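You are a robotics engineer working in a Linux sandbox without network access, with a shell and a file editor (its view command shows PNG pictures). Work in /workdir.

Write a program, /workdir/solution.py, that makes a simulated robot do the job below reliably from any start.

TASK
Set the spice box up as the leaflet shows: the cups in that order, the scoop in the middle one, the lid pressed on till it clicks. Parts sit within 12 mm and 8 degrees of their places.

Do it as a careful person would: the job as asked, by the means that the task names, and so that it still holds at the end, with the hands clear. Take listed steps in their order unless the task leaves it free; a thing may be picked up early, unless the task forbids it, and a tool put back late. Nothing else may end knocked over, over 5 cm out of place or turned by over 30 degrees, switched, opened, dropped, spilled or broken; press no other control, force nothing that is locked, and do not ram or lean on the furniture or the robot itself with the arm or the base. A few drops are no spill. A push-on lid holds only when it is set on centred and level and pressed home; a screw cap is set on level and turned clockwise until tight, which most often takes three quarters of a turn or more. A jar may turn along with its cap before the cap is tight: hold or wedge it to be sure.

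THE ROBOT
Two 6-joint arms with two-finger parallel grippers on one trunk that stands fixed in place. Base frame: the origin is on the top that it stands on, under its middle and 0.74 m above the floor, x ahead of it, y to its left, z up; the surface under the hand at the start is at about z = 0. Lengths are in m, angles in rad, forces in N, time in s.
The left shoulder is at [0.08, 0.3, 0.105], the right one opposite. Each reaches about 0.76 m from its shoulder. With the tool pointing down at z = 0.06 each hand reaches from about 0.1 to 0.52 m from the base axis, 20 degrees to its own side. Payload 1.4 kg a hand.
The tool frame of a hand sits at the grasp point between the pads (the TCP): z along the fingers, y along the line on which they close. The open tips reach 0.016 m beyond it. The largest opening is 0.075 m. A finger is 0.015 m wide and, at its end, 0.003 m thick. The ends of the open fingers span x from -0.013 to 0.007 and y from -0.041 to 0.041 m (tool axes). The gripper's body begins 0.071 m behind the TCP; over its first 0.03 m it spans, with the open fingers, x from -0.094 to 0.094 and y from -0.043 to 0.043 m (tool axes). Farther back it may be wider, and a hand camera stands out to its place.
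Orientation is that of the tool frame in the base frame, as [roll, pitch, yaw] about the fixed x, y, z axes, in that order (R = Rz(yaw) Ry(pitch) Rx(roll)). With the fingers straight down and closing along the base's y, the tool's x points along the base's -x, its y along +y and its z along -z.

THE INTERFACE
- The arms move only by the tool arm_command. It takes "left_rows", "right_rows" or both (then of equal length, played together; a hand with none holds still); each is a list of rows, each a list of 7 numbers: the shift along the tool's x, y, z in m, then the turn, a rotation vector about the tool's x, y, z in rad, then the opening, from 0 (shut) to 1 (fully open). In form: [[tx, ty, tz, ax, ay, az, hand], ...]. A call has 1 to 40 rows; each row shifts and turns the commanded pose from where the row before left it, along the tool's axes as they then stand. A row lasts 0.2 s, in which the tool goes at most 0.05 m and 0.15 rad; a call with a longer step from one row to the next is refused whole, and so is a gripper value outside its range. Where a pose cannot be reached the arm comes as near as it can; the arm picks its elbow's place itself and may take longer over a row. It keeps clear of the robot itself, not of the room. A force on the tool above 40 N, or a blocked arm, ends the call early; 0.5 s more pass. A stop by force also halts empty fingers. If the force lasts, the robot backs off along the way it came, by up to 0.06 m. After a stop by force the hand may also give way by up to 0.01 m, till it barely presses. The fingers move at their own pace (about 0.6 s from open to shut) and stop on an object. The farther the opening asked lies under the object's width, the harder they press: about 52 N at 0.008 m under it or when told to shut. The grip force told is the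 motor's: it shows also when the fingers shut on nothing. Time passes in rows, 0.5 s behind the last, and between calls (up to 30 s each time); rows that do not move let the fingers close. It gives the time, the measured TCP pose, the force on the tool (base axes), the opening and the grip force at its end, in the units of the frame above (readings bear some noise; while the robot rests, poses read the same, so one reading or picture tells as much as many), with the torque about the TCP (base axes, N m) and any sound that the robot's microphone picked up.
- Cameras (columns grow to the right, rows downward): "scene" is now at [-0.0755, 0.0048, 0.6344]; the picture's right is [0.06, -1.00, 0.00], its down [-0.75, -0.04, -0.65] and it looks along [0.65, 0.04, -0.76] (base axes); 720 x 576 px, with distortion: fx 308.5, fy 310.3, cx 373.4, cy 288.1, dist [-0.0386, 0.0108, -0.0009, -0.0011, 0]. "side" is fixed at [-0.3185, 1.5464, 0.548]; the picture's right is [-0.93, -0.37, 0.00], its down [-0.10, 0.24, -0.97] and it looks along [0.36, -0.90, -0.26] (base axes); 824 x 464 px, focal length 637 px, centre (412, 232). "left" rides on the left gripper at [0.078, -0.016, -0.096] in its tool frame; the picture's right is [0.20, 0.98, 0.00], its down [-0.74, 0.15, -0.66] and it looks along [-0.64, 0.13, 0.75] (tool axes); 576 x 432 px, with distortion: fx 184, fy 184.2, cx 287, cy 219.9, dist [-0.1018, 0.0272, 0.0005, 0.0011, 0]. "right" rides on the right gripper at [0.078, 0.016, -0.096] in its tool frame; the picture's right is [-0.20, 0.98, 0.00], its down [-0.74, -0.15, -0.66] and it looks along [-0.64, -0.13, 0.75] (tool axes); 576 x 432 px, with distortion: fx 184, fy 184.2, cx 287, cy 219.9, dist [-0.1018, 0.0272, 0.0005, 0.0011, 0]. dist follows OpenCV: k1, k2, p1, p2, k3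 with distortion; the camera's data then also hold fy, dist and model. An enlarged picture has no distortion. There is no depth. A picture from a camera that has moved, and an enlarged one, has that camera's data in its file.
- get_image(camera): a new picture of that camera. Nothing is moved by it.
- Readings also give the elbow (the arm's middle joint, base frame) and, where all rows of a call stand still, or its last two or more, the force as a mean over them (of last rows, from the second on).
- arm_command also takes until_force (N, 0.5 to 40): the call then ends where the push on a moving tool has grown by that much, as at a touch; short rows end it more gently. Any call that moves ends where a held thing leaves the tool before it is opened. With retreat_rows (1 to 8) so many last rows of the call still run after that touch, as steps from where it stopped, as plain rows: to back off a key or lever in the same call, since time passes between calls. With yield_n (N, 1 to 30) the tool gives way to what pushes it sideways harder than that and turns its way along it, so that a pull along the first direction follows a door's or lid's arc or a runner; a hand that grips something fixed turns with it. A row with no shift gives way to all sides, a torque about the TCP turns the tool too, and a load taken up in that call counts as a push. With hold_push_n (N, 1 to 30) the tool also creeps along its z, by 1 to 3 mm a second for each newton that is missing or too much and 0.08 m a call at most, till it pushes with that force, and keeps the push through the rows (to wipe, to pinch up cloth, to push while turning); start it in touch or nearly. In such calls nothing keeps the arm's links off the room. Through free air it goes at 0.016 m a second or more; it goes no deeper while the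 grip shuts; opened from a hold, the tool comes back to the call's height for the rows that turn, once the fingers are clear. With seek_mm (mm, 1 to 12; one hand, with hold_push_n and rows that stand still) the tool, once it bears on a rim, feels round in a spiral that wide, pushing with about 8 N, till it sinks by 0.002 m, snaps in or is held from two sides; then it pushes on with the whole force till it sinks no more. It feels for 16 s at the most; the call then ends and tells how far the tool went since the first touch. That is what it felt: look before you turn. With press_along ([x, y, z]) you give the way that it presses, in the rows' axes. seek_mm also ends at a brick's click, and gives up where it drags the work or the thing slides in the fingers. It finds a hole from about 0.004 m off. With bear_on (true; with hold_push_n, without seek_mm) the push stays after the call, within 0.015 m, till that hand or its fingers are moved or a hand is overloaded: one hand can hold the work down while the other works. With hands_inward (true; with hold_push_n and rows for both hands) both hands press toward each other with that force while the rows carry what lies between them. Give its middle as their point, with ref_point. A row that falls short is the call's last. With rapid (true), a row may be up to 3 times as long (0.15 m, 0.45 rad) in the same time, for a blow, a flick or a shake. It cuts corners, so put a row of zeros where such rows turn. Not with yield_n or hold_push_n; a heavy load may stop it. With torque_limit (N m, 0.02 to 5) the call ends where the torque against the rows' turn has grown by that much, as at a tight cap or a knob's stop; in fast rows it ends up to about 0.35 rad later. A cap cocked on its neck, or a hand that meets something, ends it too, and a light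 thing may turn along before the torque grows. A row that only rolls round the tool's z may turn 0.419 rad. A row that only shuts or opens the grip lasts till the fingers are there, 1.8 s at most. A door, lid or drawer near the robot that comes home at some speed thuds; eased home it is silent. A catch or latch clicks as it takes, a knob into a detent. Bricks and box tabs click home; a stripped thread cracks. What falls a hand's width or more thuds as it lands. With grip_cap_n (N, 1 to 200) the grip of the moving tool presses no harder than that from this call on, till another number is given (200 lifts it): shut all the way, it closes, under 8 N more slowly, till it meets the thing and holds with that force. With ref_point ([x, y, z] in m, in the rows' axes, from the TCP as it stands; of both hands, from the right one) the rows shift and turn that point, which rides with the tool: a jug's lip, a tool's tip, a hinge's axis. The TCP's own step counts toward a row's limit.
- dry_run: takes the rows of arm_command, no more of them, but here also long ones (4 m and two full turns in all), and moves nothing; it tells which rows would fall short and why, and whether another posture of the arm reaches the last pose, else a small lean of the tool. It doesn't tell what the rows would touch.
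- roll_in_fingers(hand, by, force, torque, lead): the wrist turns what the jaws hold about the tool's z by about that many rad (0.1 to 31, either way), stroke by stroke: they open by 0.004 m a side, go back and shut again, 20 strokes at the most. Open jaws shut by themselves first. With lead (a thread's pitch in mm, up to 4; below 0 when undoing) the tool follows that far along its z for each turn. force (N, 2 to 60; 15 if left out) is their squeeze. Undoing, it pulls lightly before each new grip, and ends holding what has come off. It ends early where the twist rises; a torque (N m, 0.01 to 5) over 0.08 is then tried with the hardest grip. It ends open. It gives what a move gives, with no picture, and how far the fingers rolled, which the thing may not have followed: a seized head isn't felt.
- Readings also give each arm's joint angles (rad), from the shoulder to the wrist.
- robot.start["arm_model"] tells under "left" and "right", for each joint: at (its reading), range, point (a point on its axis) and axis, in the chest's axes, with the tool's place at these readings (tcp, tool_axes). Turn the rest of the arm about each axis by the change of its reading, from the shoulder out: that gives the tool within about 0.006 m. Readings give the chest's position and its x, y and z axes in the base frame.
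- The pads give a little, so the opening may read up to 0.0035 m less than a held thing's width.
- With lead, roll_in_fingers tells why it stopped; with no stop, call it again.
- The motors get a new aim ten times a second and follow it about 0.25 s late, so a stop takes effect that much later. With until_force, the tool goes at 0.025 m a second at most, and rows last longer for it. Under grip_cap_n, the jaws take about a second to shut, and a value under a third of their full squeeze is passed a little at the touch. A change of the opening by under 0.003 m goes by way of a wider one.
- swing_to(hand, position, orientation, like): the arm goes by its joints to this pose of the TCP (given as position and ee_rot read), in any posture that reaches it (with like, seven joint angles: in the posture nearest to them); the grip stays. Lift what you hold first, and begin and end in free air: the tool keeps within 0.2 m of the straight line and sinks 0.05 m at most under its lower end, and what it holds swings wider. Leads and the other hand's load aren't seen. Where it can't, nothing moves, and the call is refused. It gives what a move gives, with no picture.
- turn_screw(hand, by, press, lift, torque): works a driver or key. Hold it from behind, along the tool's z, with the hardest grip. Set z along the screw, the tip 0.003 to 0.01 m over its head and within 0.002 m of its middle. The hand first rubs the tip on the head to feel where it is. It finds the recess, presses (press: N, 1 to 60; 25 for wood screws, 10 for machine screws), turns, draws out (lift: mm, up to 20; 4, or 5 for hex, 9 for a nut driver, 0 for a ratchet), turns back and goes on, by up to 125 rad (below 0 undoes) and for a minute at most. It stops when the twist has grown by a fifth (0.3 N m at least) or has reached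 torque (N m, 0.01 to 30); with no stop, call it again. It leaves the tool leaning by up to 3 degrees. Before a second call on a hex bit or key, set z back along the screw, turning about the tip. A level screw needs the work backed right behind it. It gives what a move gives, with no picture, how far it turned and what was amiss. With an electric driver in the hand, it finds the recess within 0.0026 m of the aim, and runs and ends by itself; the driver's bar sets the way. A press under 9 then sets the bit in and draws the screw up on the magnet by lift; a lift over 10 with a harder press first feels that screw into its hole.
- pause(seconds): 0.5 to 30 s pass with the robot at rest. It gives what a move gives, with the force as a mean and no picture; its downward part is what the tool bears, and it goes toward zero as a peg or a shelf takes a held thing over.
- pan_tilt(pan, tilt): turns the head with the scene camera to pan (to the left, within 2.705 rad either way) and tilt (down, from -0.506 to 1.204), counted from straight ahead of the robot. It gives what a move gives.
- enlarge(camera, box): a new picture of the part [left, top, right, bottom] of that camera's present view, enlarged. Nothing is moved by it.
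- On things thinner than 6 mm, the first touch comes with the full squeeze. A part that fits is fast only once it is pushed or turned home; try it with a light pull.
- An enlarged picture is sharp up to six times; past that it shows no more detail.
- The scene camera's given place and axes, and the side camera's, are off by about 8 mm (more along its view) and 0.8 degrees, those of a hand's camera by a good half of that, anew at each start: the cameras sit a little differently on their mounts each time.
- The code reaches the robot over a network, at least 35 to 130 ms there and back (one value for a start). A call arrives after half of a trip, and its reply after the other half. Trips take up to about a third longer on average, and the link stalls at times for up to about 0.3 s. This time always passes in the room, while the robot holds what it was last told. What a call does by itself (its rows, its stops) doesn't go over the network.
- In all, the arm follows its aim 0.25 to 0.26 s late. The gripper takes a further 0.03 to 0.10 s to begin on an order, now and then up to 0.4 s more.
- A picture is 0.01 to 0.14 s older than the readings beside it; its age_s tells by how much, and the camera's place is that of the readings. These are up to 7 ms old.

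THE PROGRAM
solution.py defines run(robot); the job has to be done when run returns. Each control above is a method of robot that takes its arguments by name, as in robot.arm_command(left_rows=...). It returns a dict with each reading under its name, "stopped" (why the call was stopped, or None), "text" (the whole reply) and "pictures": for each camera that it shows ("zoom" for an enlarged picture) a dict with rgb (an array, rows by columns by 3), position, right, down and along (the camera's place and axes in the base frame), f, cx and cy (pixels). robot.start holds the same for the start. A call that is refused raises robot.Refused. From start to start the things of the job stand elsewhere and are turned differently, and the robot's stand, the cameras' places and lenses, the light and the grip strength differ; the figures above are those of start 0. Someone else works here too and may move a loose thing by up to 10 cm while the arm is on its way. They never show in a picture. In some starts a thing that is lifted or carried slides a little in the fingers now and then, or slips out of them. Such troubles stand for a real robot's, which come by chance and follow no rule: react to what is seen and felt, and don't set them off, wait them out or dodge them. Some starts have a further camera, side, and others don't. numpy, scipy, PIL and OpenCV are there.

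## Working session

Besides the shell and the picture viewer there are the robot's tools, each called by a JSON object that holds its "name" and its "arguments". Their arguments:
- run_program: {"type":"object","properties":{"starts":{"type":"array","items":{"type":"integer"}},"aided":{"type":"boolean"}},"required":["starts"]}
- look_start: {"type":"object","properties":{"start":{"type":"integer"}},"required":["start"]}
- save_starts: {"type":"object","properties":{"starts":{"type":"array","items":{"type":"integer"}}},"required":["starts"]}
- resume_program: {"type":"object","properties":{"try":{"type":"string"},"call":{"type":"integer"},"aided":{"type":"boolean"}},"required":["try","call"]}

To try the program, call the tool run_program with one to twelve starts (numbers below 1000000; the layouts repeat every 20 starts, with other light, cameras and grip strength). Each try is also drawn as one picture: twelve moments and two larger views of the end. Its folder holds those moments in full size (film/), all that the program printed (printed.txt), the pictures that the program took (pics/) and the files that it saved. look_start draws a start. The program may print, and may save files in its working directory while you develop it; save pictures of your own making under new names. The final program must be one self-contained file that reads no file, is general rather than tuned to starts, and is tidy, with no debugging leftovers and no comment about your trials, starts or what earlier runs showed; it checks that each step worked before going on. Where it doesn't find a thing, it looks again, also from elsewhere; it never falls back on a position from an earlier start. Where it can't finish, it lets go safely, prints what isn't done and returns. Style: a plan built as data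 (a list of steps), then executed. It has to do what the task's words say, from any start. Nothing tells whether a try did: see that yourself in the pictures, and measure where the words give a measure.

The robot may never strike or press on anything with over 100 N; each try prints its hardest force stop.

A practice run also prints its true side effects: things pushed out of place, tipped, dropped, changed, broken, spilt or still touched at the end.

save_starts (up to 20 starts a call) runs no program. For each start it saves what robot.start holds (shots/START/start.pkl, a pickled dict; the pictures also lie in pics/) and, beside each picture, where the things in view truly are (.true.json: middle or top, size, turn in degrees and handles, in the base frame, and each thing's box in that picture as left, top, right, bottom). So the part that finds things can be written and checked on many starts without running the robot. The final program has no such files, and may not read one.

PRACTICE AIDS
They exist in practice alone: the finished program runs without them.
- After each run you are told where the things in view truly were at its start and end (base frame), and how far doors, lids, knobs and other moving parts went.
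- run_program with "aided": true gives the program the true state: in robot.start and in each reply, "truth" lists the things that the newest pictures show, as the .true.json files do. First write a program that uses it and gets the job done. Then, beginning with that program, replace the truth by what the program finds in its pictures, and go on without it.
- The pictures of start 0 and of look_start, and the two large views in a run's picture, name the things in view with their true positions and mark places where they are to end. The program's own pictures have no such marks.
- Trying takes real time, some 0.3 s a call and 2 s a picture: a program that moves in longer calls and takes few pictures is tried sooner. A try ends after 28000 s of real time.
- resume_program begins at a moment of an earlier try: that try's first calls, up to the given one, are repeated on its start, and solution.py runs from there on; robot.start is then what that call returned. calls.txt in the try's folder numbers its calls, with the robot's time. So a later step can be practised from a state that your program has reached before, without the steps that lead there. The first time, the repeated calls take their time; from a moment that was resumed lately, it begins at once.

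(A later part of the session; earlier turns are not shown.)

```bash
cd /workdir && cat src/c_arm.py src/g_run.py src/dev.py src/x_probe.py
```

```text
# ---------------------------------------------------------------- the arms

class Chain:
    """The kinematics of one arm."""
    JOINTS = [0, 1, 3, 4, 5, 6]

    def __init__(self, model, chest):
        self.home = np.array(model["at"])[self.JOINTS]
        self.limits = np.array(model["range"])[self.JOINTS] + [0.025, -0.025]
        self.limits[2, 0] = 0.45
        self.points = np.array(model["point"])[self.JOINTS] + chest
        self.spins = unit(np.array(model["axis"])[self.JOINTS])
        self.tool = np.array(model["tcp"]) + chest, proper(np.array(model["tool_axes"]).T)
        self.foot = at_height(self.points[0], 0.0)

    def forward(self, joints):
        axes, shift = np.eye(3), np.zeros(3)
        spins, points = np.empty((6, 3)), np.empty((6, 3))
        for i in range(6):
            spins[i], points[i] = axes @ self.spins[i], axes @ self.points[i] + shift
            step = turn(spins[i] * (joints[i] - self.home[i]))
            axes, shift = step @ axes, step @ (shift - points[i]) + points[i]
        place = axes @ self.tool[0] + shift
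        return place, axes @ self.tool[1], np.vstack([np.cross(spins, place - points).T, spins.T])

    def solve(self, place, axes):
        """The joints for the nearest pose that the arm reaches; the attitude gives way before the place."""
        azimuth = bearing(place - self.foot)
        joints = self.home.copy()
        joints[0] = azimuth * self.spins[0, 2]
        joints[5] = wrap(attitude_angles(axes)[0] - azimuth) * self.spins[5, 2]
        joints = np.clip(joints, *self.limits.T)
        weights = np.array([1, 1, 1, 0.02, 0.02, 0.02])
        for _ in range(40):
            here, held, slopes = self.forward(joints)
            miss = np.r_[place - here, cv2.Rodrigues(axes @ held.T)[0].ravel()] * weights
            slopes = slopes * weights[:, None]
            for _ in range(3):
                step = np.linalg.solve(slopes.T @ slopes + 2e-6 * np.eye(6), slopes.T @ miss)
                stuck = np.abs(np.clip(joints + step, *self.limits.T) - joints) < 1e-9
                if not slopes[:, stuck].any():
                    break
                slopes[:, stuck] = 0
            if np.abs(step).max() < 2e-4:
                break
            joints = np.clip(joints + step * min(1, 0.4 / np.abs(step).max()), *self.limits.T)
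        return joints

    def nearest(self, place, axes):
        return self.forward(self.solve(place, axes))[:2]

    def shortfall(self, place, axes):
        """By how much (rad) the attitude must give way; a place out of reach counts as much more."""
        here, held = self.nearest(place, axes)
        return length(turn_vector(held @ axes.T)) + 30 * length(here - place)

    def influence(self, joints):
        """How the arm's errors shift and turn the tool: each joint's offset, the sag of three, and what is left."""
        here, home = (np.hstack([slopes, slopes[:, 1:4] * slopes[2, 1:4]])
                      for slopes in (self.forward(joints)[2], self.forward(self.home)[2]))
        here[:3] -= home[:3]
        return np.hstack([here, np.eye(6)[:, :5]])


def finger_edges(gap):
    """The outer edges and tips of both fingers as the hand's camera sees them, in tool axes."""
    lines = [([7, 1.9, 10.8], [7, 5.9, -12.9], 12), ([7, 5.9, -13.9], [7, 16.0, -38.7], 10),
             ([7, 0.2, 12.3], [7, 1.0, 12.3], 4)]
    points, tangents = [], []
    for side, (a, b, count) in itertools.product((-1, 1), lines):
        points.append((np.linspace(a, b, count) * 1e-3 + [0, gap / 2, 0]) * [1, side, 1])
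        tangents.append(np.tile(unit(np.subtract(b, a)) * [side, 1, side], (count, 1)))
    return np.vstack(points), np.vstack(tangents)


class Arm:
    """One arm with its gripper and its camera.

    The readings are off by centimetres and degrees.  A Kalman filter learns their errors from
    the rims that the camera measures: tool is its pose in the room's frame, aim in that of the readings.
    """
    ERRORS = np.array([0.015, 0.03, 0.03, 0.05, 0.03, 0.03] + [0.05] * 3 + [0.01, 0.01, 0.003] + [0.005] * 2)
    DRIFT = np.array([0.0] * 9 + [0.001] * 3 + [0.008] * 2)

    def __init__(self, robot, side):
        self.robot, self.side = robot, side
        self.chain = Chain(robot.start["arm_model"][side], np.array(robot.start["chest position"]))
        self.foot = self.chain.foot
        self.errors, self.doubt, self.levelled = np.zeros(len(self.ERRORS)), np.diag(self.ERRORS ** 2), False
        self.note(robot.start)
        self.aim = place, axes = self.read_pose
        self.opening, self.sounds, self.calibrated = 1.0, "", False
        self.lens = robot.start["pictures"][side]
        seen = View(self.lens)
        self.eye = axes.T @ (seen.place - place), axes.T @ seen.axes

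    def note(self, reading):
        self.reading, self.gap = reading, reading[self.side + "_grip_width"]
        self.force = np.array(reading[self.side + "_ft_force"])
        self.joints = np.array(reading[self.side + "_joint angles"])[Chain.JOINTS]
        self.read_pose = place, axes = (np.array(reading[self.side + "_position"]),
                                        Rotation.from_euler("xyz", reading[self.side + "_ee_rot"]).as_matrix())
        error = self.chain.influence(self.joints) @ self.errors
        self.tool = Solid(place + error[:3], turn(error[3:]) @ axes)

    def as_read(self, place, axes):
        """What the readings show when the tool is at a pose."""
        read = place, axes
        for _ in range(2):
            error = self.chain.influence(self.chain.solve(*read)) @ self.errors
            read = place - error[:3], turn(-error[3:]) @ axes
        return read

    def learn(self, found, known):
        """Learns from a level thing that was just measured, and whose place is known.  Gives it as it lies then."""
        seen, miss = self.tool.relative(found), known - found.centre
        slopes = self.chain.influence(self.joints)
        slopes = np.vstack([slopes[:3] + np.cross(slopes[3:].T, found.centre - self.tool.centre).T, slopes[3:5]])
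        self.doubt = self.doubt + np.diag(self.DRIFT ** 2)
        across = max(0.004, 0.3 * length(miss[:2]))
        noise = np.diag(np.array([across, across, 0.002, 0.002, 0.002]) ** 2)
        gain = self.doubt @ slopes.T @ np.linalg.inv(slopes @ self.doubt @ slopes.T + noise)
        self.errors = self.errors + gain @ np.r_[miss, np.cross(found.normal, UP)[:2]]
        self.doubt = self.doubt - gain @ slopes @ self.doubt
        self.levelled = True
        self.note(self.reading)
        return self.tool.carrying(seen)

    def rows(self, poses):
        rows, start = [], self.aim
        for place, axes in poses:
            rows.append([*(start[1].T @ (place - start[0])), *turn_vector(start[1].T @ axes), self.opening])
            start = place, axes
        return [[float(value) for value in row] for row in rows]

    def command(self, rows, **options):
        self.note(self.robot.arm_command(**{self.side + "_rows": rows}, **options))
        self.sounds += str(self.reading.get("heard", ""))
        stopped = self.reading["stopped"]
        if stopped:
            self.aim = self.read_pose
        return stopped

    def follow(self, poses, pace, **options):
        """Moves the aim through the poses, by pace (m) a row at most, and lets the links come to rest.

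        Gives the reason if it was stopped.
        """
        steps, last = [], self.aim
        for place, axes in (self.chain.nearest(*pose) for pose in poses):
            swing = turn_vector(axes @ last[1].T)
            count = int(max(length(place - last[0]) / pace, length(swing) / 0.14)) + 1
            steps += [(last[0] + (place - last[0]) * k / count, turn(swing * k / count) @ last[1])
                      for k in range(1, count + 1)]
            last = place, axes
        steps += [last] * SETTLING_ROWS
        for first in range(0, len(steps), 40):
            batch = steps[first:first + 40]
            stopped = self.command(self.rows(batch), **options)
            if stopped:
                return stopped
            self.aim = batch[-1]
            if length(self.aim[0] - self.read_pose[0]) > 0.03:
                self.aim = self.read_pose
                return "the arm fell short"
        return None

    def shift(self, vector, pace=0.015, **options):
        return self.follow([(self.aim[0] + vector, self.aim[1])], pace, **options)

    def corrected(self, point, goal, axes):
        """The aim that brings a point of the tool to its goal, if the arm trails it as it does now."""
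        wanted, (place, held) = self.as_read(goal - axes @ point, axes), self.read_pose
        place, axes = self.aim[0] + wanted[0] - place, wanted[1] @ held.T @ self.aim[1]
        reached = self.chain.nearest(place, axes)[1]
        return place + (axes - reached) @ point, reached

    def approach(self, point, goal, axes):
        """Brings a point of the tool to its goal with a run-up, so that friction and play always lie the same way."""
        aim = self.corrected(point, goal, axes)
        joints = self.chain.solve(*aim)
        way = np.ones(6)
        way[1:4] = np.sign(np.linalg.solve(self.chain.forward(joints)[2], [0, 0, -1, 0, 0, 0]))[1:4]
        before = self.chain.forward(joints - way * RUN_UP)[:2]
        return self.follow([before, before, aim], 0.012)

    def lower(self, point, goal, axes):
        """Lowers a point of the tool to its goal, or till it bears on something.  Gives by how much it stays short."""
        short = (self.tool.at(point) - goal)[2]
        for _ in range(3):
            before = short
            stopped = self.follow([self.corrected(point, goal, axes)], 0.012, until_force=TOUCH)
            short = (self.tool.at(point) - goal)[2]
            if short < 0.0015 or before - short < 0.002 or stopped and "force" not in stopped:
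                break
        return short

    def arc(self, start, end):
        """Poses from start to end that swing round the arm's foot, but no farther ahead or aside than the two."""
        def polar(place, axes):
            out = place - self.foot
            yaw, tilt, lean = attitude_angles(axes)
            return np.array([bearing(out), length(out[:2]), out[2], wrap(yaw - bearing(out)), tilt, lean])
        a, b = polar(*start), polar(*end)
        change = b - a
        way = length([change[0] * max(a[1], b[1]), change[1], change[2]])
        count = int(max(way / 0.03, length([change[0] + change[3], change[4], change[5]]) / 0.125)) + 1
        ahead = max(start[0][0], end[0][0], self.foot[0] + 0.27) - self.foot[0]
        aside = max(abs(start[0][1] - self.foot[1]), abs(end[0][1] - self.foot[1]), 0.3)
        poses = []
        for azimuth, radius, z, roll, tilt, lean in np.linspace(a, b, count + 1)[1:]:
            radius = min(radius, ahead / max(np.cos(azimuth), 1e-3), aside / max(abs(np.sin(azimuth)), 1e-3))
            poses.append((self.foot + heading(azimuth) * radius + z * UP, attitude(azimuth + roll, tilt, lean)))
        return poses

    def route(self, place, axes):
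        """The way to a pose: out of the far side and away from the foot first, into them last."""
        def gate(place, axes):
            out = at_height(place - self.foot, 0.0)
            share = min(1.0, (OPEN_GROUND - self.foot[0]) / max(out[0], 1e-3))
            return place + out * (max(share, 0.2 / length(out)) - 1), axes
        end = self.as_read(place, axes)
        stops = [self.aim, end]
        if abs(bearing(place - self.foot) - bearing(self.aim[0] - self.foot)) > 0.15:
            stops[1:1] = gate(*self.aim), gate(*end)
        return [pose for a, b in zip(stops, stops[1:]) for pose in self.arc(a, b)]

    def travel(self, place, axes, pace=0.04):
        return self.follow(self.route(place, axes), pace)

    def is_clear(self, place, axes):
        """Whether the arm can go down to a pose without meeting the robot."""
        poses = self.route(at_height(place, CARRY_HEIGHT), axes)[::-3][::-1] + [self.as_read(place, axes)]
        rows = self.rows([self.chain.nearest(*pose) for pose in poses])
        report = self.robot.dry_run(**{self.side + "_rows": rows}).get(self.side + " hand would fall short", "")
        return str(len(rows)) not in re.findall(r"\d+", report.split("(")[0])

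    def set_gap(self, gap, **options):
        self.opening = float(np.clip(gap / FULL_GAP, 0, 1))
        return self.command([[0, 0, 0, 0, 0, 0, self.opening]], **options)

    def press(self):
        """Pushes down step by step till something snaps or the push is as hard as it may be, and eases off again."""
        start = self.aim
        for _ in range(12):
            if "snap" in self.sounds or self.force[2] > PRESS or self.shift(-0.002 * UP):
                break
            log("    press", self.force, self.tool.centre * 1000, "true", in_tin("lid"))
        self.follow([start], 0.012)
        return "snap" in self.sounds

    def placed(self, picture):
        return View(picture, self.tool.at(self.eye[0]), self.tool.axes @ self.eye[1])

    def enlarge(self, box):
        return self.robot.enlarge(camera=self.side, box=box)["pictures"]["zoom"]

    def look(self, centre, radius):
        """A picture from the hand that shows a level disc."""
        return self.placed(self.enlarge(box_around(self.placed(self.lens), circle(centre, UP, radius)[0], 4)))

    def calibrate(self):
        """Finds where the camera sits against the fingers, from their outline open and shut."""
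        views, edges = [], []
        box = box_around(self.placed(self.lens), self.tool.at(finger_edges(FULL_GAP)[0]), 14)
        for gap in (0.0, FULL_GAP):
            self.set_gap(gap)
            views.append(View(self.enlarge(box), *self.eye))
            edges.append(finger_edges(self.gap))
        view = views[1]
        detector = Steps(np.linalg.norm(view.image - views[0].image, axis=2), 3.0)
        points, tangents = (np.vstack(part) for part in zip(*edges))
        trials = []
        for far in np.arange(-0.015, 0.0151, 0.003):
            along = far * unit(-view.place)
            shift, score = best_shift(detector, *view.outline(points + along, tangents), 45)
            moved = view.place + view.ray(view.pixel(along) + shift) * length(along - view.place)
            trials.append((score, np.r_[moved, 0, 0, 0]))
        x, seen = fit_curve(view, detector, lambda x: (points @ turn(x[3:]).T + x[:3], tangents),
                            max(trials, key=lambda t: t[0])[1], [0.01] * 3 + [0.005] * 3)
        log("calibrate", self.side, x * 1000, seen.mean())
        self.calibrated = seen.mean() > 0.6
        if self.calibrated:
            self.eye = turn(-x[3:]) @ (self.eye[0] - x[:3]), turn(-x[3:]) @ self.eye[1]
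        return self.calibrated


def box_around(view, points, margin):
    """A box in the picture, of the picture's own shape, that holds the points."""
    pixels = view.pixel(points)
    low, high = pixels.min(0) - margin, pixels.max(0) + margin
    size = view.size * np.clip(max((high - low) / view.size), 0.12, 1.0)
    corner = np.clip((low + high - size) / 2, 0, view.size - size)
    return [int(value) for value in (*corner, *(corner + size))]

# ---------------------------------------------------------------- the plan

Step = namedtuple("Step", "thing leave words")

PLAN = [Step(name, Bench.leave_cup, f"put the {name} cup in its place") for name in CUPS] + [
    Step("scoop", Bench.leave_scoop, "lay the scoop in the middle cup"),
    Step("lid", Bench.leave_lid, "press the lid on till it clicks")]
TRIES = 6


def open_steps(bench):
    return [] if bench.clicked else [step for step in PLAN if not bench.is_done(step.thing)]


def execute(bench):
    """Takes the first open step again and again; after a trouble it looks at everything anew."""
    setbacks, settled = Counter(), False
    while open_steps(bench) and max(setbacks.values(), default=0) < TRIES:
        step = open_steps(bench)[0]
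        try:
            if settled:
                bench.put(step.thing, step.leave)
            else:
                bench.take_bearings()
            settled = True
        except (Trouble, bench.robot.Refused) as trouble:
            print(f"Trouble at '{step.words}': {trouble}.")
            log("TROUBLE", trouble)
            setbacks[step] += 1
            settled = False


def run(robot):
    bench = Bench(robot)
    execute(bench)
    for last in (bench.free_hands, *(functools.partial(bench.park, arm) for arm in bench.arms)):
        try:
            last()
        except (Trouble, robot.Refused) as trouble:
            print(f"Trouble while clearing the hands: {trouble}.")
    missing = [step.words for step in open_steps(bench)]
    print("Not done: " + "; ".join(missing) + "." if missing else "The spice box is set up.")

import pickle as _pickle, time as _time
np.set_printoptions(precision=2, suppress=True, linewidth=200)
_LOG = []
_OUT = open('log.txt', 'w')
_STATE = {"truth": {}, "n": 0, "t": 0}
def log(*a):
    print("[%d %.0fs]" % (_STATE["n"], _STATE["t"]), *[(np.round(x, 3) if isinstance(x, (np.ndarray, float)) else x) for x in a], flush=True, file=_OUT)
class Spy:
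    def __init__(s, robot):
        s.r = robot; s.start = robot.start; s.Refused = robot.Refused
        _STATE["truth"] = {t["name"]: t for t in robot.start.get("truth", [])}
        _LOG.append(("start", {}, s.slim(robot.start)))
    def slim(s, r):
        r = dict(r)
        r["pictures"] = {c: dict(p, rgb=None) for c, p in r.get("pictures", {}).items()}
        return r
    def __getattr__(s, name):
        def call(**kw):
            _STATE["n"] += 1
            r = getattr(s.r, name)(**kw)
            _STATE["t"] = r.get("t", _STATE["t"])
            for t in r.get("truth", []): _STATE["truth"][t["name"]] = t
            _LOG.append((name, kw, s.slim(r)))
            if r.get("stopped"): log("STOPPED", r["stopped"])
            for k in r:
                if "sound" in k or "hear" in k: log("SOUND", k, r[k])
            return r
        return call
def truth(name):
    return _STATE["truth"].get(name)
def dev_save():
    _pickle.dump(_LOG, open("log.pkl", "wb")); _pickle.dump(_POSES, open("poses.pkl", "wb"))
_NAMES = {"turmeric": "turmeric cup", "chilli": "red chilli cup", "coconut": "coconut cup", "mustard": "mustard seed cup", "pink salt": "pink salt cup",
          "cardamom": "cardamom cup", "cumin": "cumin cup", "tin": "round spice tin", "lid": "spice tin lid", "scoop": "spice scoop"}
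def true_top(name):
    t = truth(_NAMES[name])
    return at_height(t["centre"], t["foot_top_z"][1])
_POSES = {}
_enlarge = Arm.enlarge
def _spy_enlarge(self, box):
    picture = _enlarge(self, box)
    _POSES[_STATE["n"]] = (self.tool[:2], self.eye)
    return picture
Arm.enlarge = _spy_enlarge
def true_pose(name):
    t = truth(_NAMES[name])
    if not t: return None
    c = np.array(t["centre"]); h = {"tin": .05, "lid": .037, "scoop": .012}.get(name, .042)
    return c + h / 2 * UP - (0.01 * heading(np.radians(t["yaw"])) if name == "scoop" else 0), t["yaw"], t["tilt"]
def off_truth(name, pose):
    t = true_pose(name)
    return "" if not t else "%s" % np.round((pose.centre - t[0]) * 1000).astype(int) + (" y%.0f/%.0f" % (np.degrees(pose.yaw), t[1]) if name == "scoop" else "") + (" t%.0f/%.0f" % (np.degrees(pose.slant), t[2]) if t[2] > 1 else "")
def in_tin(name):
    t = true_pose(name)
    return "" if not t else "%s tilt %d%s" % (np.round((t[0] - true_pose("tin")[0]) * 1000).astype(int), t[2], " yaw %d" % t[1] if name == "scoop" else "")
_run = run
def run(robot):
    robot = Spy(robot)
    try:
        _run(robot)
        robot.get_image(camera="scene")
        log("END", *["%s %s" % (n[:4], in_tin(n)) for n in KINDS])
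    finally:
        dev_save()
```

```bash
cd /workdir && cat src/e_survey.py src/b_view_solids.py
```

```text
# ---------------------------------------------------------------- looking over the table

CELL = 0.001
TABLE = np.stack(np.meshgrid(np.arange(0.0, 0.7, CELL), np.arange(-0.76, 0.7, CELL), [0.0], indexing="ij"), -1)[:, :, 0]
TILES = [[left, top, left + 0.4, top + 0.4] for left in (0.0, 0.3, 0.6) for top in (0.2, 0.52)]


def from_above(views, images, z):
    """The images laid on a level plane; where several show a cell, the one that has it nearest its middle."""
    plan, best = None, np.zeros(TABLE.shape[:2])
    for view, image in zip(views, images):
        coarse = view.pixel(TABLE[::10, ::10] + [4.5 * CELL, 4.5 * CELL, z]).astype(np.float32)
        pixels = cv2.resize(coarse, None, fx=10, fy=10, interpolation=cv2.INTER_LINEAR)
        inset = np.minimum(pixels, view.size - 1 - pixels).min(-1)
        part = sample(image, pixels)
        plan = np.zeros_like(part) if plan is None else plan
        plan[inset > best], best = part[inset > best], np.maximum(best, inset)
    return plan


def shifted(plan, vector):
    matrix = np.array([[1, 0, -vector[1] / CELL], [0, 1, -vector[0] / CELL]])
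    return cv2.warpAffine(plan, matrix, plan.shape[::-1], borderMode=cv2.BORDER_REPLICATE)


def ring_scores(whiteness, radius):
    """How well a thin bright ring fits around each cell."""
    scores = np.zeros_like(whiteness)
    for way in map(heading, np.arange(24) * np.pi / 24):
        line = whiteness - np.maximum(shifted(whiteness, 0.003 * way), shifted(whiteness, -0.003 * way))
        line = blur(np.sqrt(np.clip(line, 0, 20)), 30 * radius)
        scores += shifted(line, radius * way) + shifted(line, -radius * way)
    return scores / 48


def spice_colour(view, top):
    """The colour of what a cup holds."""
    points = top + np.vstack([hoop(radius, -SPICE_DEPTH, 24)[0] for radius in (0.005, 0.01, 0.015, 0.02)])
    in_sight = radial(passing(view.place, points, top[2]) - top) < 0.021
    return np.median(sample(view.image, view.pixel(points[in_sight])), 0)


def spot_scores(plan, inner, outer):
    """By how much each cell stands out from its surroundings on nearly all sides."""
    plan = blur(plan, inner / CELL)
    around = np.sort([shifted(plan, outer * heading(angle)) for angle in np.arange(8) * np.pi / 4], 0)
    return plan - around[-2]


def tray_tint(image):
    """How blue or teal a picture is."""
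    return (image[..., 1:].mean(2) - image[..., 0]) / (image.max(2) + 12)


def colour_code(colour):
    red, green, blue = np.log(np.add(colour, 4.0))
    return np.array([red - green, blue - green, 0.35 * green])


class Survey:
    """One look over the table with the head's camera."""

    def __init__(self, robot, leaflet):
        self.robot = robot
        self.whole = View(robot.get_image(camera="scene")["pictures"]["scene"])
        self.tiles = [self.enlarge([int(value) for value in np.tile(self.whole.size, 2) * tile]) for tile in TILES]
        self.whiteness = self.plan(lambda image: image.min(2), TIN_HEIGHT - 0.004)
        self.leaflet = leaflet or self.find_leaflet()

    def enlarge(self, box):
        return View(self.robot.enlarge(camera="scene", box=box)["pictures"]["zoom"])

    def zoom(self, centre, radius):
        return self.enlarge(box_around(self.whole, circle(centre, UP, radius)[0], 4))

    def tile(self, point):
        return max(self.tiles, key=lambda view: np.minimum(view.pixel(point), view.size - view.pixel(point)).min())

    def plan(self, measure, z):
        return from_above(self.tiles, [measure(view.image) for view in self.tiles], z)

    def best_cells(self, scores, z, apart, count):
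        """The places of the highest peaks of a plan, but for those in the leaflet's drawings."""
        tops = (scores == cv2.dilate(scores, np.ones((15, 15)))) & (scores > 0)
        points = TABLE[tops] + z * UP
        points = points[peaks(points, scores[tops], apart, 4 * count)] if tops.any() else []
        return [point for point in points
                if not self.leaflet or from_leaflet(np.linspace(point, self.whole.place, 100), self.leaflet) > 0][:count]

    def rim(self, point, radius, sure):
        """The rim at a point, from a closer look if there is a doubt."""
        found = find_ring(self.tile(point), Solid(point), radius, 0.003, 0.0, 0.01, trust=0.003)
        if 0.45 < found.seen < sure:
            found = find_ring(self.zoom(point, radius + 0.02), Solid(point), radius, 0.003, 0.0, 0.01, trust=0.003)
        return self.lowered(found, point[2]).upright()

    def lowered(self, found, z):
        """A pose moved along the line of sight to the height that it is known to have."""
        return found._replace(centre=passing(self.whole.place, found.centre[None], z)[0])

    def tin(self):
        for point in self.best_cells(ring_scores(self.whiteness, TIN_RIM), TIN_HEIGHT, 0.03, 3):
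            found = self.rim(point, TIN_RIM, 0.8)
            if found.seen > 0.55:
                return {"tin": found}
        return {}

    def find_leaflet(self):
        """The middle of the white board's foot; its x points back, the way it leans."""
        side, rise = np.array([0, LEAFLET_HALF, 0]), 0.12 * np.array([np.tan(LEAFLET_LEAN), 0, 1])
        points, tangents = joined([stroke(rise - side, -side, 12), stroke(-side, side, 30), stroke(side, side + rise, 12)])
        whiteness = 60 * np.log(self.whole.image.min(2) + 30)
        cells, trials = TABLE[400:650:5, 300:1100:5].reshape(-1, 3), []
        for yaw in ticks(0.16, 0.02):
            axes = turn(yaw * UP)
            pixels = self.whole.pixel(cells[:, None] + points @ axes.T)
            normals = self.whole.outline(cells.mean(0) + points @ axes.T, tangents @ axes.T)[1]
            scores = np.sqrt(np.clip(Steps(whiteness, 4)(pixels, normals) / 25, 0, 1)).mean(1)
            trials.append(Solid(cells[np.argmax(scores)], axes, scores.max()))
        best = max(trials, key=lambda trial: trial.seen)
        return best if best.seen > 0.6 else None

    def cups(self, names):
        """The cups that show, told apart by their colours."""
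        points = self.best_cells(ring_scores(self.whiteness, CUP_RIM), CUP_HEIGHT + TRAY_FLOOR / 2, 0.045, len(names) + 3)
        rims = [rim for rim in (self.rim(point, CUP_RIM, 0.9) for point in points) if rim.seen > 0.62]
        costs = np.array([[length(colour_code(spice_colour(self.whole, rim.centre)) - colour_code(COLOURS[name]))
                           + 0.6 * (1 - rim.seen) for rim in rims] + [0.5] * len(names) for name in names])
        log("  survey cups", np.array([r.seen for r in rims]), np.array([costs[i, j] for i, j in zip(*linear_sum_assignment(costs))]))
        return {names[i]: rims[j] for i, j in zip(*linear_sum_assignment(costs)) if j < len(rims)}

    def lid(self):
        z = TRAY_FLOOR + LID_HEIGHT
        darkness = self.plan(lambda image: -np.log(image.max(2) + 10), z - 0.011)
        fits = [find_knob(self.tile(point), Solid(point), 0.025, 0.02)
                for point in self.best_cells(spot_scores(darkness, 0.006, 0.04), z, 0.04, 14)]
        for fit in sorted(fits, key=lambda fit: -fit.seen)[:3]:
            found = find_knob(self.zoom(fit.centre, 0.05), self.lowered(fit, z), 0.01, 0.05)
            log("  survey lid", fit.seen, found.seen, found.centre)
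            if found.seen > 0.68 and abs(found.centre[2] - z) < 0.07:
                return {"lid": self.lowered(found, z).upright()}
        return {}

    def scoop(self, cups):
        z = SCOOP_HEIGHT + TRAY_FLOOR / 2
        scores = spot_scores(self.plan(goldness, z), 0.005, 0.03)
        points = [point for point in self.best_cells(scores * (scores > 0.3), z, 0.04, 8)
                  if all(radial(passing(self.whole.place, point[None], cup[2]) - cup)[0] > CUP_RADIUS for cup in cups)]
        for point in points[:4]:
            found = find_scoop(self.zoom(point, 0.05), Solid(point), 0.02, 1.3)
            log("  survey scoop", found.seen, found.centre)
            if found.seen > 0.72 and abs(found.centre[2] - z) < 0.04:
                return {"scoop": self.lowered(found, z)}
        return {}

    def tray_rim(self, point):
        """Points along the top of a tray's rim, where it passes near a point."""
        away = radial(TABLE - point)
        tint = blur(self.plan(tray_tint, 0.008), 1) * (away < 0.075)
        patches = cv2.findContours(np.uint8(tint > max(0.25, 0.65 * tint.max())), cv2.RETR_EXTERNAL, cv2.CHAIN_APPROX_SIMPLE)
        patches = [patch for patch in patches[0] if cv2.contourArea(patch) * CELL ** 2 > 0.0002]
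        tray = np.zeros(away.shape, np.uint8)
        if patches:
            cv2.fillConvexPoly(tray, cv2.convexHull(np.vstack(patches)), 1)
        inset = cv2.distanceTransform(tray, cv2.DIST_L2, 5) * CELL
        return TABLE[(np.abs(inset - TRAY_RIM / 2) < CELL / 2) & (away < 0.055)][::2] + TRAY_HEIGHT * UP

    def bare_spots(self):
        """Places with nothing but the table top or a tray's floor around them."""
        colours = from_above([self.whole], [self.whole.image], 0.0)
        plan = np.log(colours + 10)
        hues = blur(plan - plan.mean(2, keepdims=True), 3)
        inside = (np.abs(TABLE[..., 0] - 0.28) < 0.16) & (np.abs(TABLE[..., 1]) < 0.36)
        edges = np.abs(blur(plan, 1.5) - blur(plan, 5)).mean(2) > 0.03
        table = np.linalg.norm(hues - np.median(hues[:250][inside[:250]], 0), axis=2) < 0.12
        tray = blur(tray_tint(colours), 3) > 0.25
        room = cv2.distanceTransform(np.uint8(~edges & (table | tray)), cv2.DIST_L2, 5) * CELL * inside
        points, room = TABLE[::10, ::10].reshape(-1, 3), room[::10, ::10].ravel()
        return [points[i] for i in peaks(points, np.where(room > 0.045, room, -np.inf), 0.045, 40)]


def hoop(radius, z, count=40):
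    """An upright circle, with tangents that run anticlockwise."""
    return circle(z * UP, UP, radius, count)


def stroke(a, b, count):
    return np.linspace(a, b, count + 2)[1:-1], np.tile(unit(np.subtract(b, a)), (count, 1))


def flanks(eye, radius, top, bottom, count):
    """The two straight edges of an upright cylinder."""
    spread = np.arccos(min(radius / max(length(eye[:2]), 1e-6), 1.0))
    return [stroke(*(radius * heading(bearing(eye) + side * spread) + z * UP for z in (top, bottom)[::side]), count)
            for side in (-1, 1)]


def passing(eye, points, z):
    """Where the lines of sight to the points pass a height."""
    return points + (eye - points) * (z - points[:, 2:]) / (eye[2] - points[:, 2:])


def radial(points):
    return np.linalg.norm(points[..., :2], axis=-1)


def only(curve, keep):
    return curve[0][keep], curve[1][keep]


def joined(curves):
    return tuple(np.vstack(part) for part in zip(*curves))


def scoop_edges(eye):
    """The edges of the scoop that show from a point.  Its x runs along the handle, its z out of the bowl."""
    def in_sight(points):
        x, y, _ = passing(eye, points, 0.0).T
        return (x < 0) | (x > HANDLE_END) | (np.abs(y) > HANDLE_HALF + 0.0005)
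    outer, foot = hoop(BOWL, 0.0), hoop(BOWL - BOWL_TAPER, -BOWL_FOOT)
    floor = hoop(BOWL - BOWL_WALL - BOWL_TAPER, -BOWL_DEPTH)
    curves = [hoop(BOWL - BOWL_WALL, 0.0), only(outer, in_sight(outer[0]))]
    if eye[2] > 0:
        curves.append(only(floor, radial(passing(eye, floor[0], 0.0)) < BOWL - 2 * BOWL_WALL))
        curves.append(only(foot, (((eye - foot[0]) * foot[0])[:, :2].sum(1) > 0) & in_sight(foot[0])
                           & (radial(passing(eye, foot[0], 0.0)) > BOWL + BOWL_WALL)))
    root, end, half = BOWL + BOWL_WALL, HANDLE_END - HANDLE_BEVEL, HANDLE_HALF - HANDLE_BEVEL
    corners = np.array([[root, -half, 0], [end, -half, 0], [end, half, 0], [root, half, 0]])
    for a, b, count in zip(corners, corners[1:], (16, 8, 16)):
        out = unit(np.cross(b - a, eye - a)) * np.sign(eye[2])
        edge = HANDLE_BEVEL * out - (HANDLE_BEVEL if out[2] > 0 else HANDLE_THICK - HANDLE_BEVEL) * UP
        curves.append(stroke(a + edge, b + edge, count))
    return joined(curves)


def knob_edges(eye):
    """The outline of the lid's knob from a point; its top is at the origin."""
    top, upper = hoop(KNOB - KNOB_BEVEL, 0.0), hoop(KNOB, -KNOB_BEVEL)
    lower, neck = hoop(KNOB, -KNOB_HEAD), hoop(KNOB_NECK, -KNOB_HEIGHT)
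    facing = [((eye - points) * points)[:, :2].sum(1) > 0 for points, _ in (upper, lower)]
    over = radial(passing(eye, top[0], -KNOB_BEVEL))
    curves = [only(top, (over > KNOB) & ~facing[0]), only(upper, (over < KNOB) & ~facing[0]),
              only(lower, facing[1] & (radial(passing(eye, lower[0], -KNOB_HEIGHT)) > KNOB_NECK + 0.001)),
              only(neck, facing[1] & (radial(passing(eye, neck[0], -KNOB_HEAD)) > KNOB + 0.0005))]
    return joined(curves + flanks(eye, KNOB, -KNOB_BEVEL, -KNOB_HEAD, 5))


def fit_solid(view, detector, edges, guess, spread, reaches):
    """Fits the edges of a rigid thing to a picture; spread is how far it may lie from the guess (m and rad)."""
    def moved(x):
        return guess.carrying(Solid(x[:3], turn(x[3:])))

    def model(x):
        pose = moved(x)
        return pose.at(points), tangents @ pose.axes.T

    x = np.zeros(6)
    for stage in (reaches, (1, 1)):
        points, tangents = edges(moved(x).own(view.place))
        x, seen = fit_curve(view, detector, model, x, spread, np.zeros(6), stage)
    response = detector(*view.outline(*model(x)))
    return moved(x)._replace(seen=(seen * np.sqrt(np.clip(response / 25, 0, 1))).mean())


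def slid(view, pose, shift):
    """A pose moved across the line of sight by so many pixels."""
    return pose._replace(centre=view.place + view.ray(view.pixel(pose.centre) + shift) * length(pose.centre - view.place))


def goldness(image):
    gold = (image[..., :2].min(-1) - image[..., 2]) / (image.max(-1) + 12)
    return np.clip((gold - 0.17) / 0.12, 0, 1)


def scoop_seeds(view, guess, search):
    """Poses in which the scoop would cover what is golden within search (m) of a point."""
    scale, slants = view.scale(guess), np.radians([-60, -40, -20, 0, 20, 40, 60])
    gold = blur(goldness(view.image), 0.0007 * scale)
    inside = np.vstack([hoop(0.009, 0.0, 10)[0], hoop(0.004, 0.0, 4)[0],
                        stroke([BOWL, 0, 0], [HANDLE_END, 0, 0], 8)[0]])
    outside = np.vstack([only(hoop(BOWL + 0.003, 0.0, 14), hoop(1, 0, 14)[0][:, 0] < 0.7)[0], [[HANDLE_END + 0.003, 0, 0]]]
                        + [stroke([0.016, y, 0], [HANDLE_END, y, 0], 4)[0] for y in (-0.0075, 0.0075)])
    cells = guess + np.array([[x, y, 0] for x in ticks(search, 0.002) for y in ticks(search, 0.002)])
    bowls = sample(blur(gold, 0.005 * scale), view.pixel(cells))
    cells = cells[bowls >= 0.75 * bowls.max()]
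    cells = cells[::len(cells) // 150 + 1]
    attitudes = Rotation.from_euler("ZYX", list(itertools.product(ticks(np.pi, 0.17)[1:], slants[1:-1], slants))).as_matrix()
    points = np.einsum("aij,pj->api", attitudes, np.vstack([inside, outside]))
    values = np.array([sample(gold, view.pixel(cell + points)) for cell in cells])
    scores = values[..., :len(inside)].mean(-1) - values[..., len(inside):].mean(-1)
    scores += 0.05 * attitudes[:, 2, 2] - (attitudes[:, :, 2] @ unit(view.place - guess) < 0.2)
    seeds = np.hstack([cells[scores.argmax(0)], 0.012 * attitudes[:, :, 2], 0.012 * attitudes[:, :, 0]])
    level = np.where(attitudes[:, 2, 2] > 0.99, scores.max(0), -np.inf)
    chosen = peaks(seeds, scores.max(0), 0.005, 16) + peaks(seeds, level, 0.001, 4)
    return [Solid(seeds[i, :3], attitudes[i]) for i in chosen]


def find_scoop(view, guess, search, slant):
    """Looks for the scoop within search (m) and slant (rad) of a guess."""
    scale = view.scale(guess.centre)
    detector = Edges(view.image, max(0.0006 * scale, 1.8))

    def best_of(starts, reaches):
        fits = [fit_solid(view, detector, scoop_edges, start, [0.01] * 3 + [0.3] * 3, reaches) for start in starts]
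        return max((fit if fit.normal @ guess.normal > np.cos(slant + 0.1) and fit.normal @ (view.place - fit.centre) > 0
                    else fit._replace(seen=0.0) for fit in fits), key=lambda fit: fit.seen)

    points, tangents = scoop_edges(guess.own(view.place))
    outline = view.outline(guess.at(points), tangents @ guess.axes.T)
    starts = [slid(view, guess, best_shift(Edges(view.image, 0.002 * scale), *outline, search * scale)[0])]
    starts += scoop_seeds(view, guess.centre, search) if slant > 0.5 else [guess]
    best = best_of([start._replace(centre=start.centre + far * (start.centre - view.place))
                    for start in starts for far in (-0.07, -0.035, 0.0, 0.05)], (4, 3, 2, 1))
    for _ in range(4):
        sight = best.centre - view.place
        mirrored = (np.eye(3) - 2 * np.outer(unit(sight), unit(sight))) @ best.axes * [1, 1, -1]
        nudges = [np.zeros(3)] + [0.2 * sign * axis for sign in (-1, 1) for axis in np.eye(3)[:2]]
        starts = [Solid(best.centre + far * sight, axes @ turn(nudge))
                  for far in (-0.13, -0.07, 0, 0.07) for nudge in nudges for axes in (best.axes, mirrored)]
        starts += [best._replace(axes=best.axes @ turn(angle * UP)) for angle in ticks(0.4, 0.05)]
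        better = best_of(starts, (2, 1.5, 1))
        if better.seen <= best.seen:
            break
        best = better
    return best


def find_knob(view, guess, search, slant):
    """Looks for the lid's dark knob within search (m) and slant (rad) of a guess."""
    scale = view.scale(guess.centre)
    detector = Steps(60 * np.log(view.image.sum(-1) + 30), max(0.0006 * scale, 1.8))
    rough = Steps(detector.image, 0.002 * scale)
    points, tangents = knob_edges(guess.own(view.place))
    fits = []
    for far in (-0.1, 0, 0.1):
        start = guess._replace(centre=guess.centre + far * (guess.centre - view.place))
        shift, _ = best_shift(rough, *view.outline(start.at(points), tangents @ guess.axes.T), search * scale)
        fits.append(fit_solid(view, detector, knob_edges, slid(view, start, shift), [0.01] * 3 + [slant, slant, 1e-6],
                              (5, 4, 3, 2, 1)))
    return max(fits, key=lambda fit: fit.seen)


def find_cup(view, guess, search, slant):
    return find_ring(view, guess, CUP_RIM, search, 0.7 * search, slant)
```

```bash
cd /workdir && cat src/b_view.py t25.py
```

```text
# ---------------------------------------------------------------- pictures

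class View:
    """A picture with its camera's model; place and axes may be given in any frame."""

    def __init__(self, picture, place=None, axes=None):
        self.image = np.asarray(picture["rgb"], np.float32)
        self.size = np.array(self.image.shape[1::-1])
        self.focal = np.array([picture["f"], picture.get("fy", picture["f"])], float)
        self.middle = np.array([picture["cx"], picture["cy"]], float) - 0.5
        self.bend = np.array(picture.get("dist", np.zeros(5)), float)
        self.place = np.array(picture["position"], float) if place is None else place
        given = np.column_stack([picture["right"], picture["down"], picture["along"]])
        self.axes = proper(given) if axes is None else axes

    def _distortion(self, q):
        k1, k2, p1, p2, _ = self.bend
        x, y = q[..., 0], q[..., 1]
        r = np.minimum(x * x + y * y, 9.0)
        shift = np.stack([2 * p1 * x * y + p2 * (r + 2 * x * x), p1 * (r + 2 * y * y) + 2 * p2 * x * y], -1)
        return (1 + k1 * r + k2 * r * r)[..., None], shift

    def pixel(self, points):
        local = (points - self.place) @ self.axes
        q = local[..., :2] / np.maximum(local[..., 2:], 1e-3)
        gain, shift = self._distortion(q)
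        return (q * gain + shift) * self.focal + self.middle

    def ray(self, pixels):
        q = seen = (np.asarray(pixels, float) - self.middle) / self.focal
        for _ in range(15):
            gain, shift = self._distortion(q)
            q = (seen - shift) / gain
        return unit(np.concatenate([q, np.ones_like(q[..., :1])], -1)) @ self.axes.T

    def on_level(self, pixels, z):
        rays = self.ray(pixels)
        return self.place + rays * (z - self.place[2]) / rays[..., 2:]

    def shows(self, pixels, margin=2):
        return np.all((pixels >= margin) & (pixels <= self.size - 1 - margin), -1)

    def scale(self, point):
        """Pixels to the metre at a point."""
        across = unit(np.cross(point - self.place, self.axes[:, 1]))
        return 1e3 * length(self.pixel(point + 1e-3 * across) - self.pixel(point))

    def outline(self, points, tangents):
        """Pixels of a curve and the picture's normals to it."""
        pixels = self.pixel(points)
        t = unit(self.pixel(points + 1e-4 * tangents) - pixels)
        return pixels, np.stack([-t[..., 1], t[..., 0]], -1)


def sample(image, pixels):
    pixels = np.asarray(pixels, np.float32)
    if pixels.ndim == 2:
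        return sample(image, pixels[None])[0]
    if len(pixels) > 20000:
        return np.concatenate([sample(image, part) for part in np.array_split(pixels, 2)])
    return cv2.remap(image, pixels[..., 0], pixels[..., 1], cv2.INTER_LINEAR, borderMode=cv2.BORDER_REPLICATE)


def blur(image, sigma):
    return cv2.GaussianBlur(image, (0, 0), max(sigma, 0.5))


class Steps:
    """Responds to edges at which a one-channel image rises along the normal."""

    def __init__(self, image, width):
        self.width = width
        self.image = blur(image, 0.3 * width)

    def __call__(self, pixels, normals):
        side = 0.5 * self.width * normals
        return sample(self.image, pixels + side) - sample(self.image, pixels - side)


class Edges:
    """Responds to any change of colour along the normal."""

    def __init__(self, image, width):
        self.width = width
        image = blur(image, 0.25 * np.median(width))
        self.slopes = [cv2.Sobel(image, cv2.CV_32F, *order, scale=0.25) for order in ((1, 0), (0, 1))]

    def __call__(self, pixels, normals):
        normals = np.float32(normals)
        slope = sample(self.slopes[0], pixels) * normals[:, :1] + sample(self.slopes[1], pixels) * normals[:, 1:]
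        return np.sqrt(np.einsum("...i,...i", slope, slope))


class Rims:
    """Responds to a mirroring rim: a thin bright line from afar, the innermost band of any shade from close by."""

    def __init__(self, image, width):
        self.wide = width > 2.6
        self.width = np.maximum(width, 1.8)
        self.edges = Edges(image, 0.5 * self.width)
        self.whiteness = blur(image.min(axis=2), 0.5)

    def __call__(self, pixels, normals):
        side = 0.5 * self.width[:, None] * normals
        outer, middle, inner, within = (self.edges(pixels + k * side, normals) for k in (1, 0, -1, -3))
        left, line, right = (sample(self.whiteness, pixels + k * side) for k in (2.4, 0, -2.4))
        return np.where(self.wide, 1.5 * (np.sqrt(outer * inner) - middle) - within, line - np.maximum(left, right))


def best_shift(detector, pixels, normals, reach):
    """The shift within reach (pixels) that lays a curve best on the detector's marks, and its score."""
    pace = max(1.0, 0.6 * np.median(detector.width), reach / 30)
    shifts = np.stack(np.meshgrid(ticks(reach, pace), ticks(reach, pace)), -1).reshape(-1, 1, 2)
    scores = np.sqrt(np.clip(detector(shifts + pixels, normals), 0, 20)).mean(1)
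    return shifts[np.argmax(scores), 0], scores.max()


def nearest_marks(detector, pixels, normals, reach):
    """For each point of a curve: how far along the normal the best mark lies, and its strength."""
    steps = ticks(reach + 0.125, 0.125)[:, None]
    response = detector(pixels + (steps * detector.width)[..., None] * normals, normals)
    best = np.argmax((response * (1 - 0.5 * (steps / reach) ** 2))[1:-1], 0) + 1
    a, b, c = (response[best + k, np.arange(len(best))] for k in (-1, 0, 1))
    return (steps[best, 0] + np.clip((a - c) / (2 * np.minimum(a - 2 * b + c, -1e-6)), -0.5, 0.5) / 8) * detector.width, b


def fit_curve(view, detector, model, guess, spread, prior=None, reaches=(3, 2, 1, 1), faint=4.0):
    """Fits model(x) -> (points, tangents) to a picture.  Gives x and which points were seen."""
    x, spread = np.array(guess, float), np.array(spread, float)
    prior = x.copy() if prior is None else np.array(prior, float)
    for reach in reaches:
        pixels, normals = view.outline(*model(x))
        offsets, strength = nearest_marks(detector, pixels, normals, reach)
        marks = pixels + offsets[:, None] * normals
        trust = np.clip((strength / faint - 1) / 4, 0, 1) * view.shows(marks)
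        slopes = np.stack([((view.pixel(model(x + 1e-3 * d)[0]) - pixels) * normals).sum(1) * 1e3
                           for d in np.diag(spread)], 1)
        for stage in range(7):
            miss = ((marks - view.pixel(model(x)[0])) * normals).sum(1)
            cut = max(reach * (0.9 - 0.1 * stage), 0.4) * detector.width
            weights = trust * np.maximum(1 - (miss / cut) ** 2, 0) ** 2 * 4 / cut ** 2
            normal = slopes.T @ (slopes * weights[:, None]) + np.eye(len(x))
            x = x + spread * np.linalg.solve(normal, slopes.T @ (weights * miss) - (x - prior) / spread)
    return x, (trust > 0.1) & (np.abs(miss) < np.maximum(0.25 * detector.width, 1.0))


def ticks(reach, pace):
    count = int(reach / pace + 0.5)
    return np.arange(-count, count + 1) * reach / max(count, 1)


def peaks(points, scores, apart, count):
    """The indices of the best points that lie apart from each other."""
    chosen, scores = [], np.array(scores, float)
    while len(chosen) < count and np.isfinite(scores.max()):
        chosen.append(int(np.argmax(scores)))
        scores[np.linalg.norm(points - points[chosen[-1]], axis=1) < apart] = -np.inf
    return chosen


def find_ring(view, guess, radius, search, depth, slant, cups=(), trust=0.02):
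    """Looks for a rim within search (m) across, depth (m) along its axis and slant (rad) of the guess.

    The rims of cups, given by their offsets, are fitted along with it.  With a
    small trust (m) the rim stays near the guessed depth unless the picture says otherwise.
    """
    rims = [(np.zeros(3), radius, 96)] + [(offset, CUP_RIM, 48) for offset in cups]
    points, tangents = (np.vstack(part) for part in zip(*(circle(c, UP, r, n) for c, r, n in rims)))
    frame = guess.axes

    def model(x, every=1):
        axes = frame @ turn(x[3:])
        return guess.at(x[:3]) + points[::every] @ axes.T, tangents[::every] @ axes.T

    curve, along = model(np.zeros(6))
    pixels, normals = view.outline(curve, along)
    beside = view.pixel(curve + RIM_WIDTH * np.cross(along, guess.normal))
    widths = np.clip(np.abs(((beside - pixels) * normals).sum(1)), 0, 16)
    pace = max(0.0015, search / 10)
    rough = Edges(view.image, np.clip(1.2 * np.median(widths) * pace / RIM_WIDTH, 3, 16))
    sight = frame.T @ (guess.centre - view.place)
    steps = ticks(depth, 0.6 * pace * abs(sight[2]) / radius)
    shifts = np.array([[x, y, 0] + far * sight / sight[2] for far in steps
                       for x in ticks(search, pace) for y in ticks(search, pace)])
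    seeds, scores = [], []
    for a, b in itertools.product(ticks(slant, 1.5 * pace / radius), repeat=2):
        trial = view.pixel(model(np.array([0, 0, 0, a, b, 0]), 2)[0] + (shifts @ frame.T)[:, None])
        scores.append((np.sqrt(np.minimum(rough(trial, normals[::2]), 20)) * view.shows(trial)).mean(1))
        seeds.append(np.hstack([shifts, np.tile([a, b, 0], (len(shifts), 1))]))
    seeds, detector, fits = np.vstack(seeds), Rims(view.image, widths), []
    for index in peaks(seeds * [1, 1, 1, radius, radius, 0], np.hstack(scores), 2 * pace, 6 if search > 0.015 else 3):
        spread = [0.02, 0.02, trust, slant, slant, 0.05 if np.abs(cups).max(initial=0) > 0.03 else 1e-6]
        fits.append(fit_curve(view, detector, model, seeds[index], spread, np.zeros(6), (4, 3, 2, 1, 1)))
    x, seen = max(fits, key=lambda fit: fit[1].sum())
    return Solid(guess.at(x[:3]), frame @ turn(x[3:]), seen.sum() / 96)
from lib import *
import time,sys
def bench_at(d,k=None,seat=True,over={}):
    """Bench from the truth at a call"""
    L,p=load('runs/'+d); k=k or [i for i,e in enumerate(L) if e[0]=='get_image'][0]
    f=Fake(L,p); b=Bench(f); f.i=k-1; S=Survey(f,None); T=tr(L,k); b.leaflet=S.leaflet
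    b.spots=S.bare_spots()
    N={"turmeric": "turmeric cup", "chilli": "red chilli cup", "coconut": "coconut cup", "mustard": "mustard seed cup", "pink salt": "pink salt cup","cardamom": "cardamom cup", "cumin": "cumin cup"}
    t=T['leaflet']; yaw=np.radians(t['yaw']+90); b.leaflet=Solid(at_height(t['centre'],0)-.0965*heading(yaw),turn(yaw*UP))
    b.poses={'tin':Solid(at_height(T['round spice tin']['centre'],.05)),'lid':Solid(at_height(T['spice tin lid']['centre'],.041))}
    if seat:
        v=S.zoom
        ks=[i for i in range(k+7,k+40) if L[i][0]=='enlarge' and L[i][1]['camera']=='scene' and L[i+1][0]!='enlarge'][0]
        v=View(p[ks]); S.zoom=lambda c,r: v
        sc=S.scoop([]).get('scoop'); b.tray_rim=S.tray_rim(sc.centre); b.poses['scoop']=sc
        b.seated={n:Solid(SLOTS[n]) for n in CUPS}; b.place_seated()
    else:
        for n,m in N.items(): b.poses[n]=Solid(at_height(over.get(n,T[m]['centre']),T[m]['centre'][2]+.021))
    b.parked={a:AWAY for a in b.arms}
    for a in b.arms: a.is_clear=lambda place,axes: True
    return b,S
def show(s): return (round(s.cost,1),s.arm.side,round(np.degrees(s.tilt)),round(np.degrees(s.yaw)),s.grip.width,s.grip.facing and round(np.degrees(s.grip.facing)),s.grip.slide)
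if __name__=='__main__':
  for d in sys.argv[1:]:
    b,S=bench_at(d); sc=b.poses['scoop']; t0=time.time()
    print(d,sc.centre,np.degrees([sc.yaw,sc.slant]),show(b.plan_pickup('scoop')),round(time.time()-t0))
    for g,site in b.sites('scoop',sc,True).items():
        best=None
        for arm in site.arms:
            for tilt in TILTS:
                axes=attitude(site.yaws[0],tilt); pl=site.point-axes@grip_tip(g)
                cs=[site.cost,site.twist(arm,pl,axes),site.crowding(arm,pl,axes),site.strain(arm,pl,axes)]
                if best is None or sum(cs)<best[0]: best=(sum(cs),arm.side,round(np.degrees(tilt)),np.round(cs,1),round(float(clearance(pl+site.fingers@axes.T,site.obstacles)*1e3),1))
        if best[0]<22: print('   ',g.width,round(np.degrees(g.facing)),g.slide,best[1:])
```

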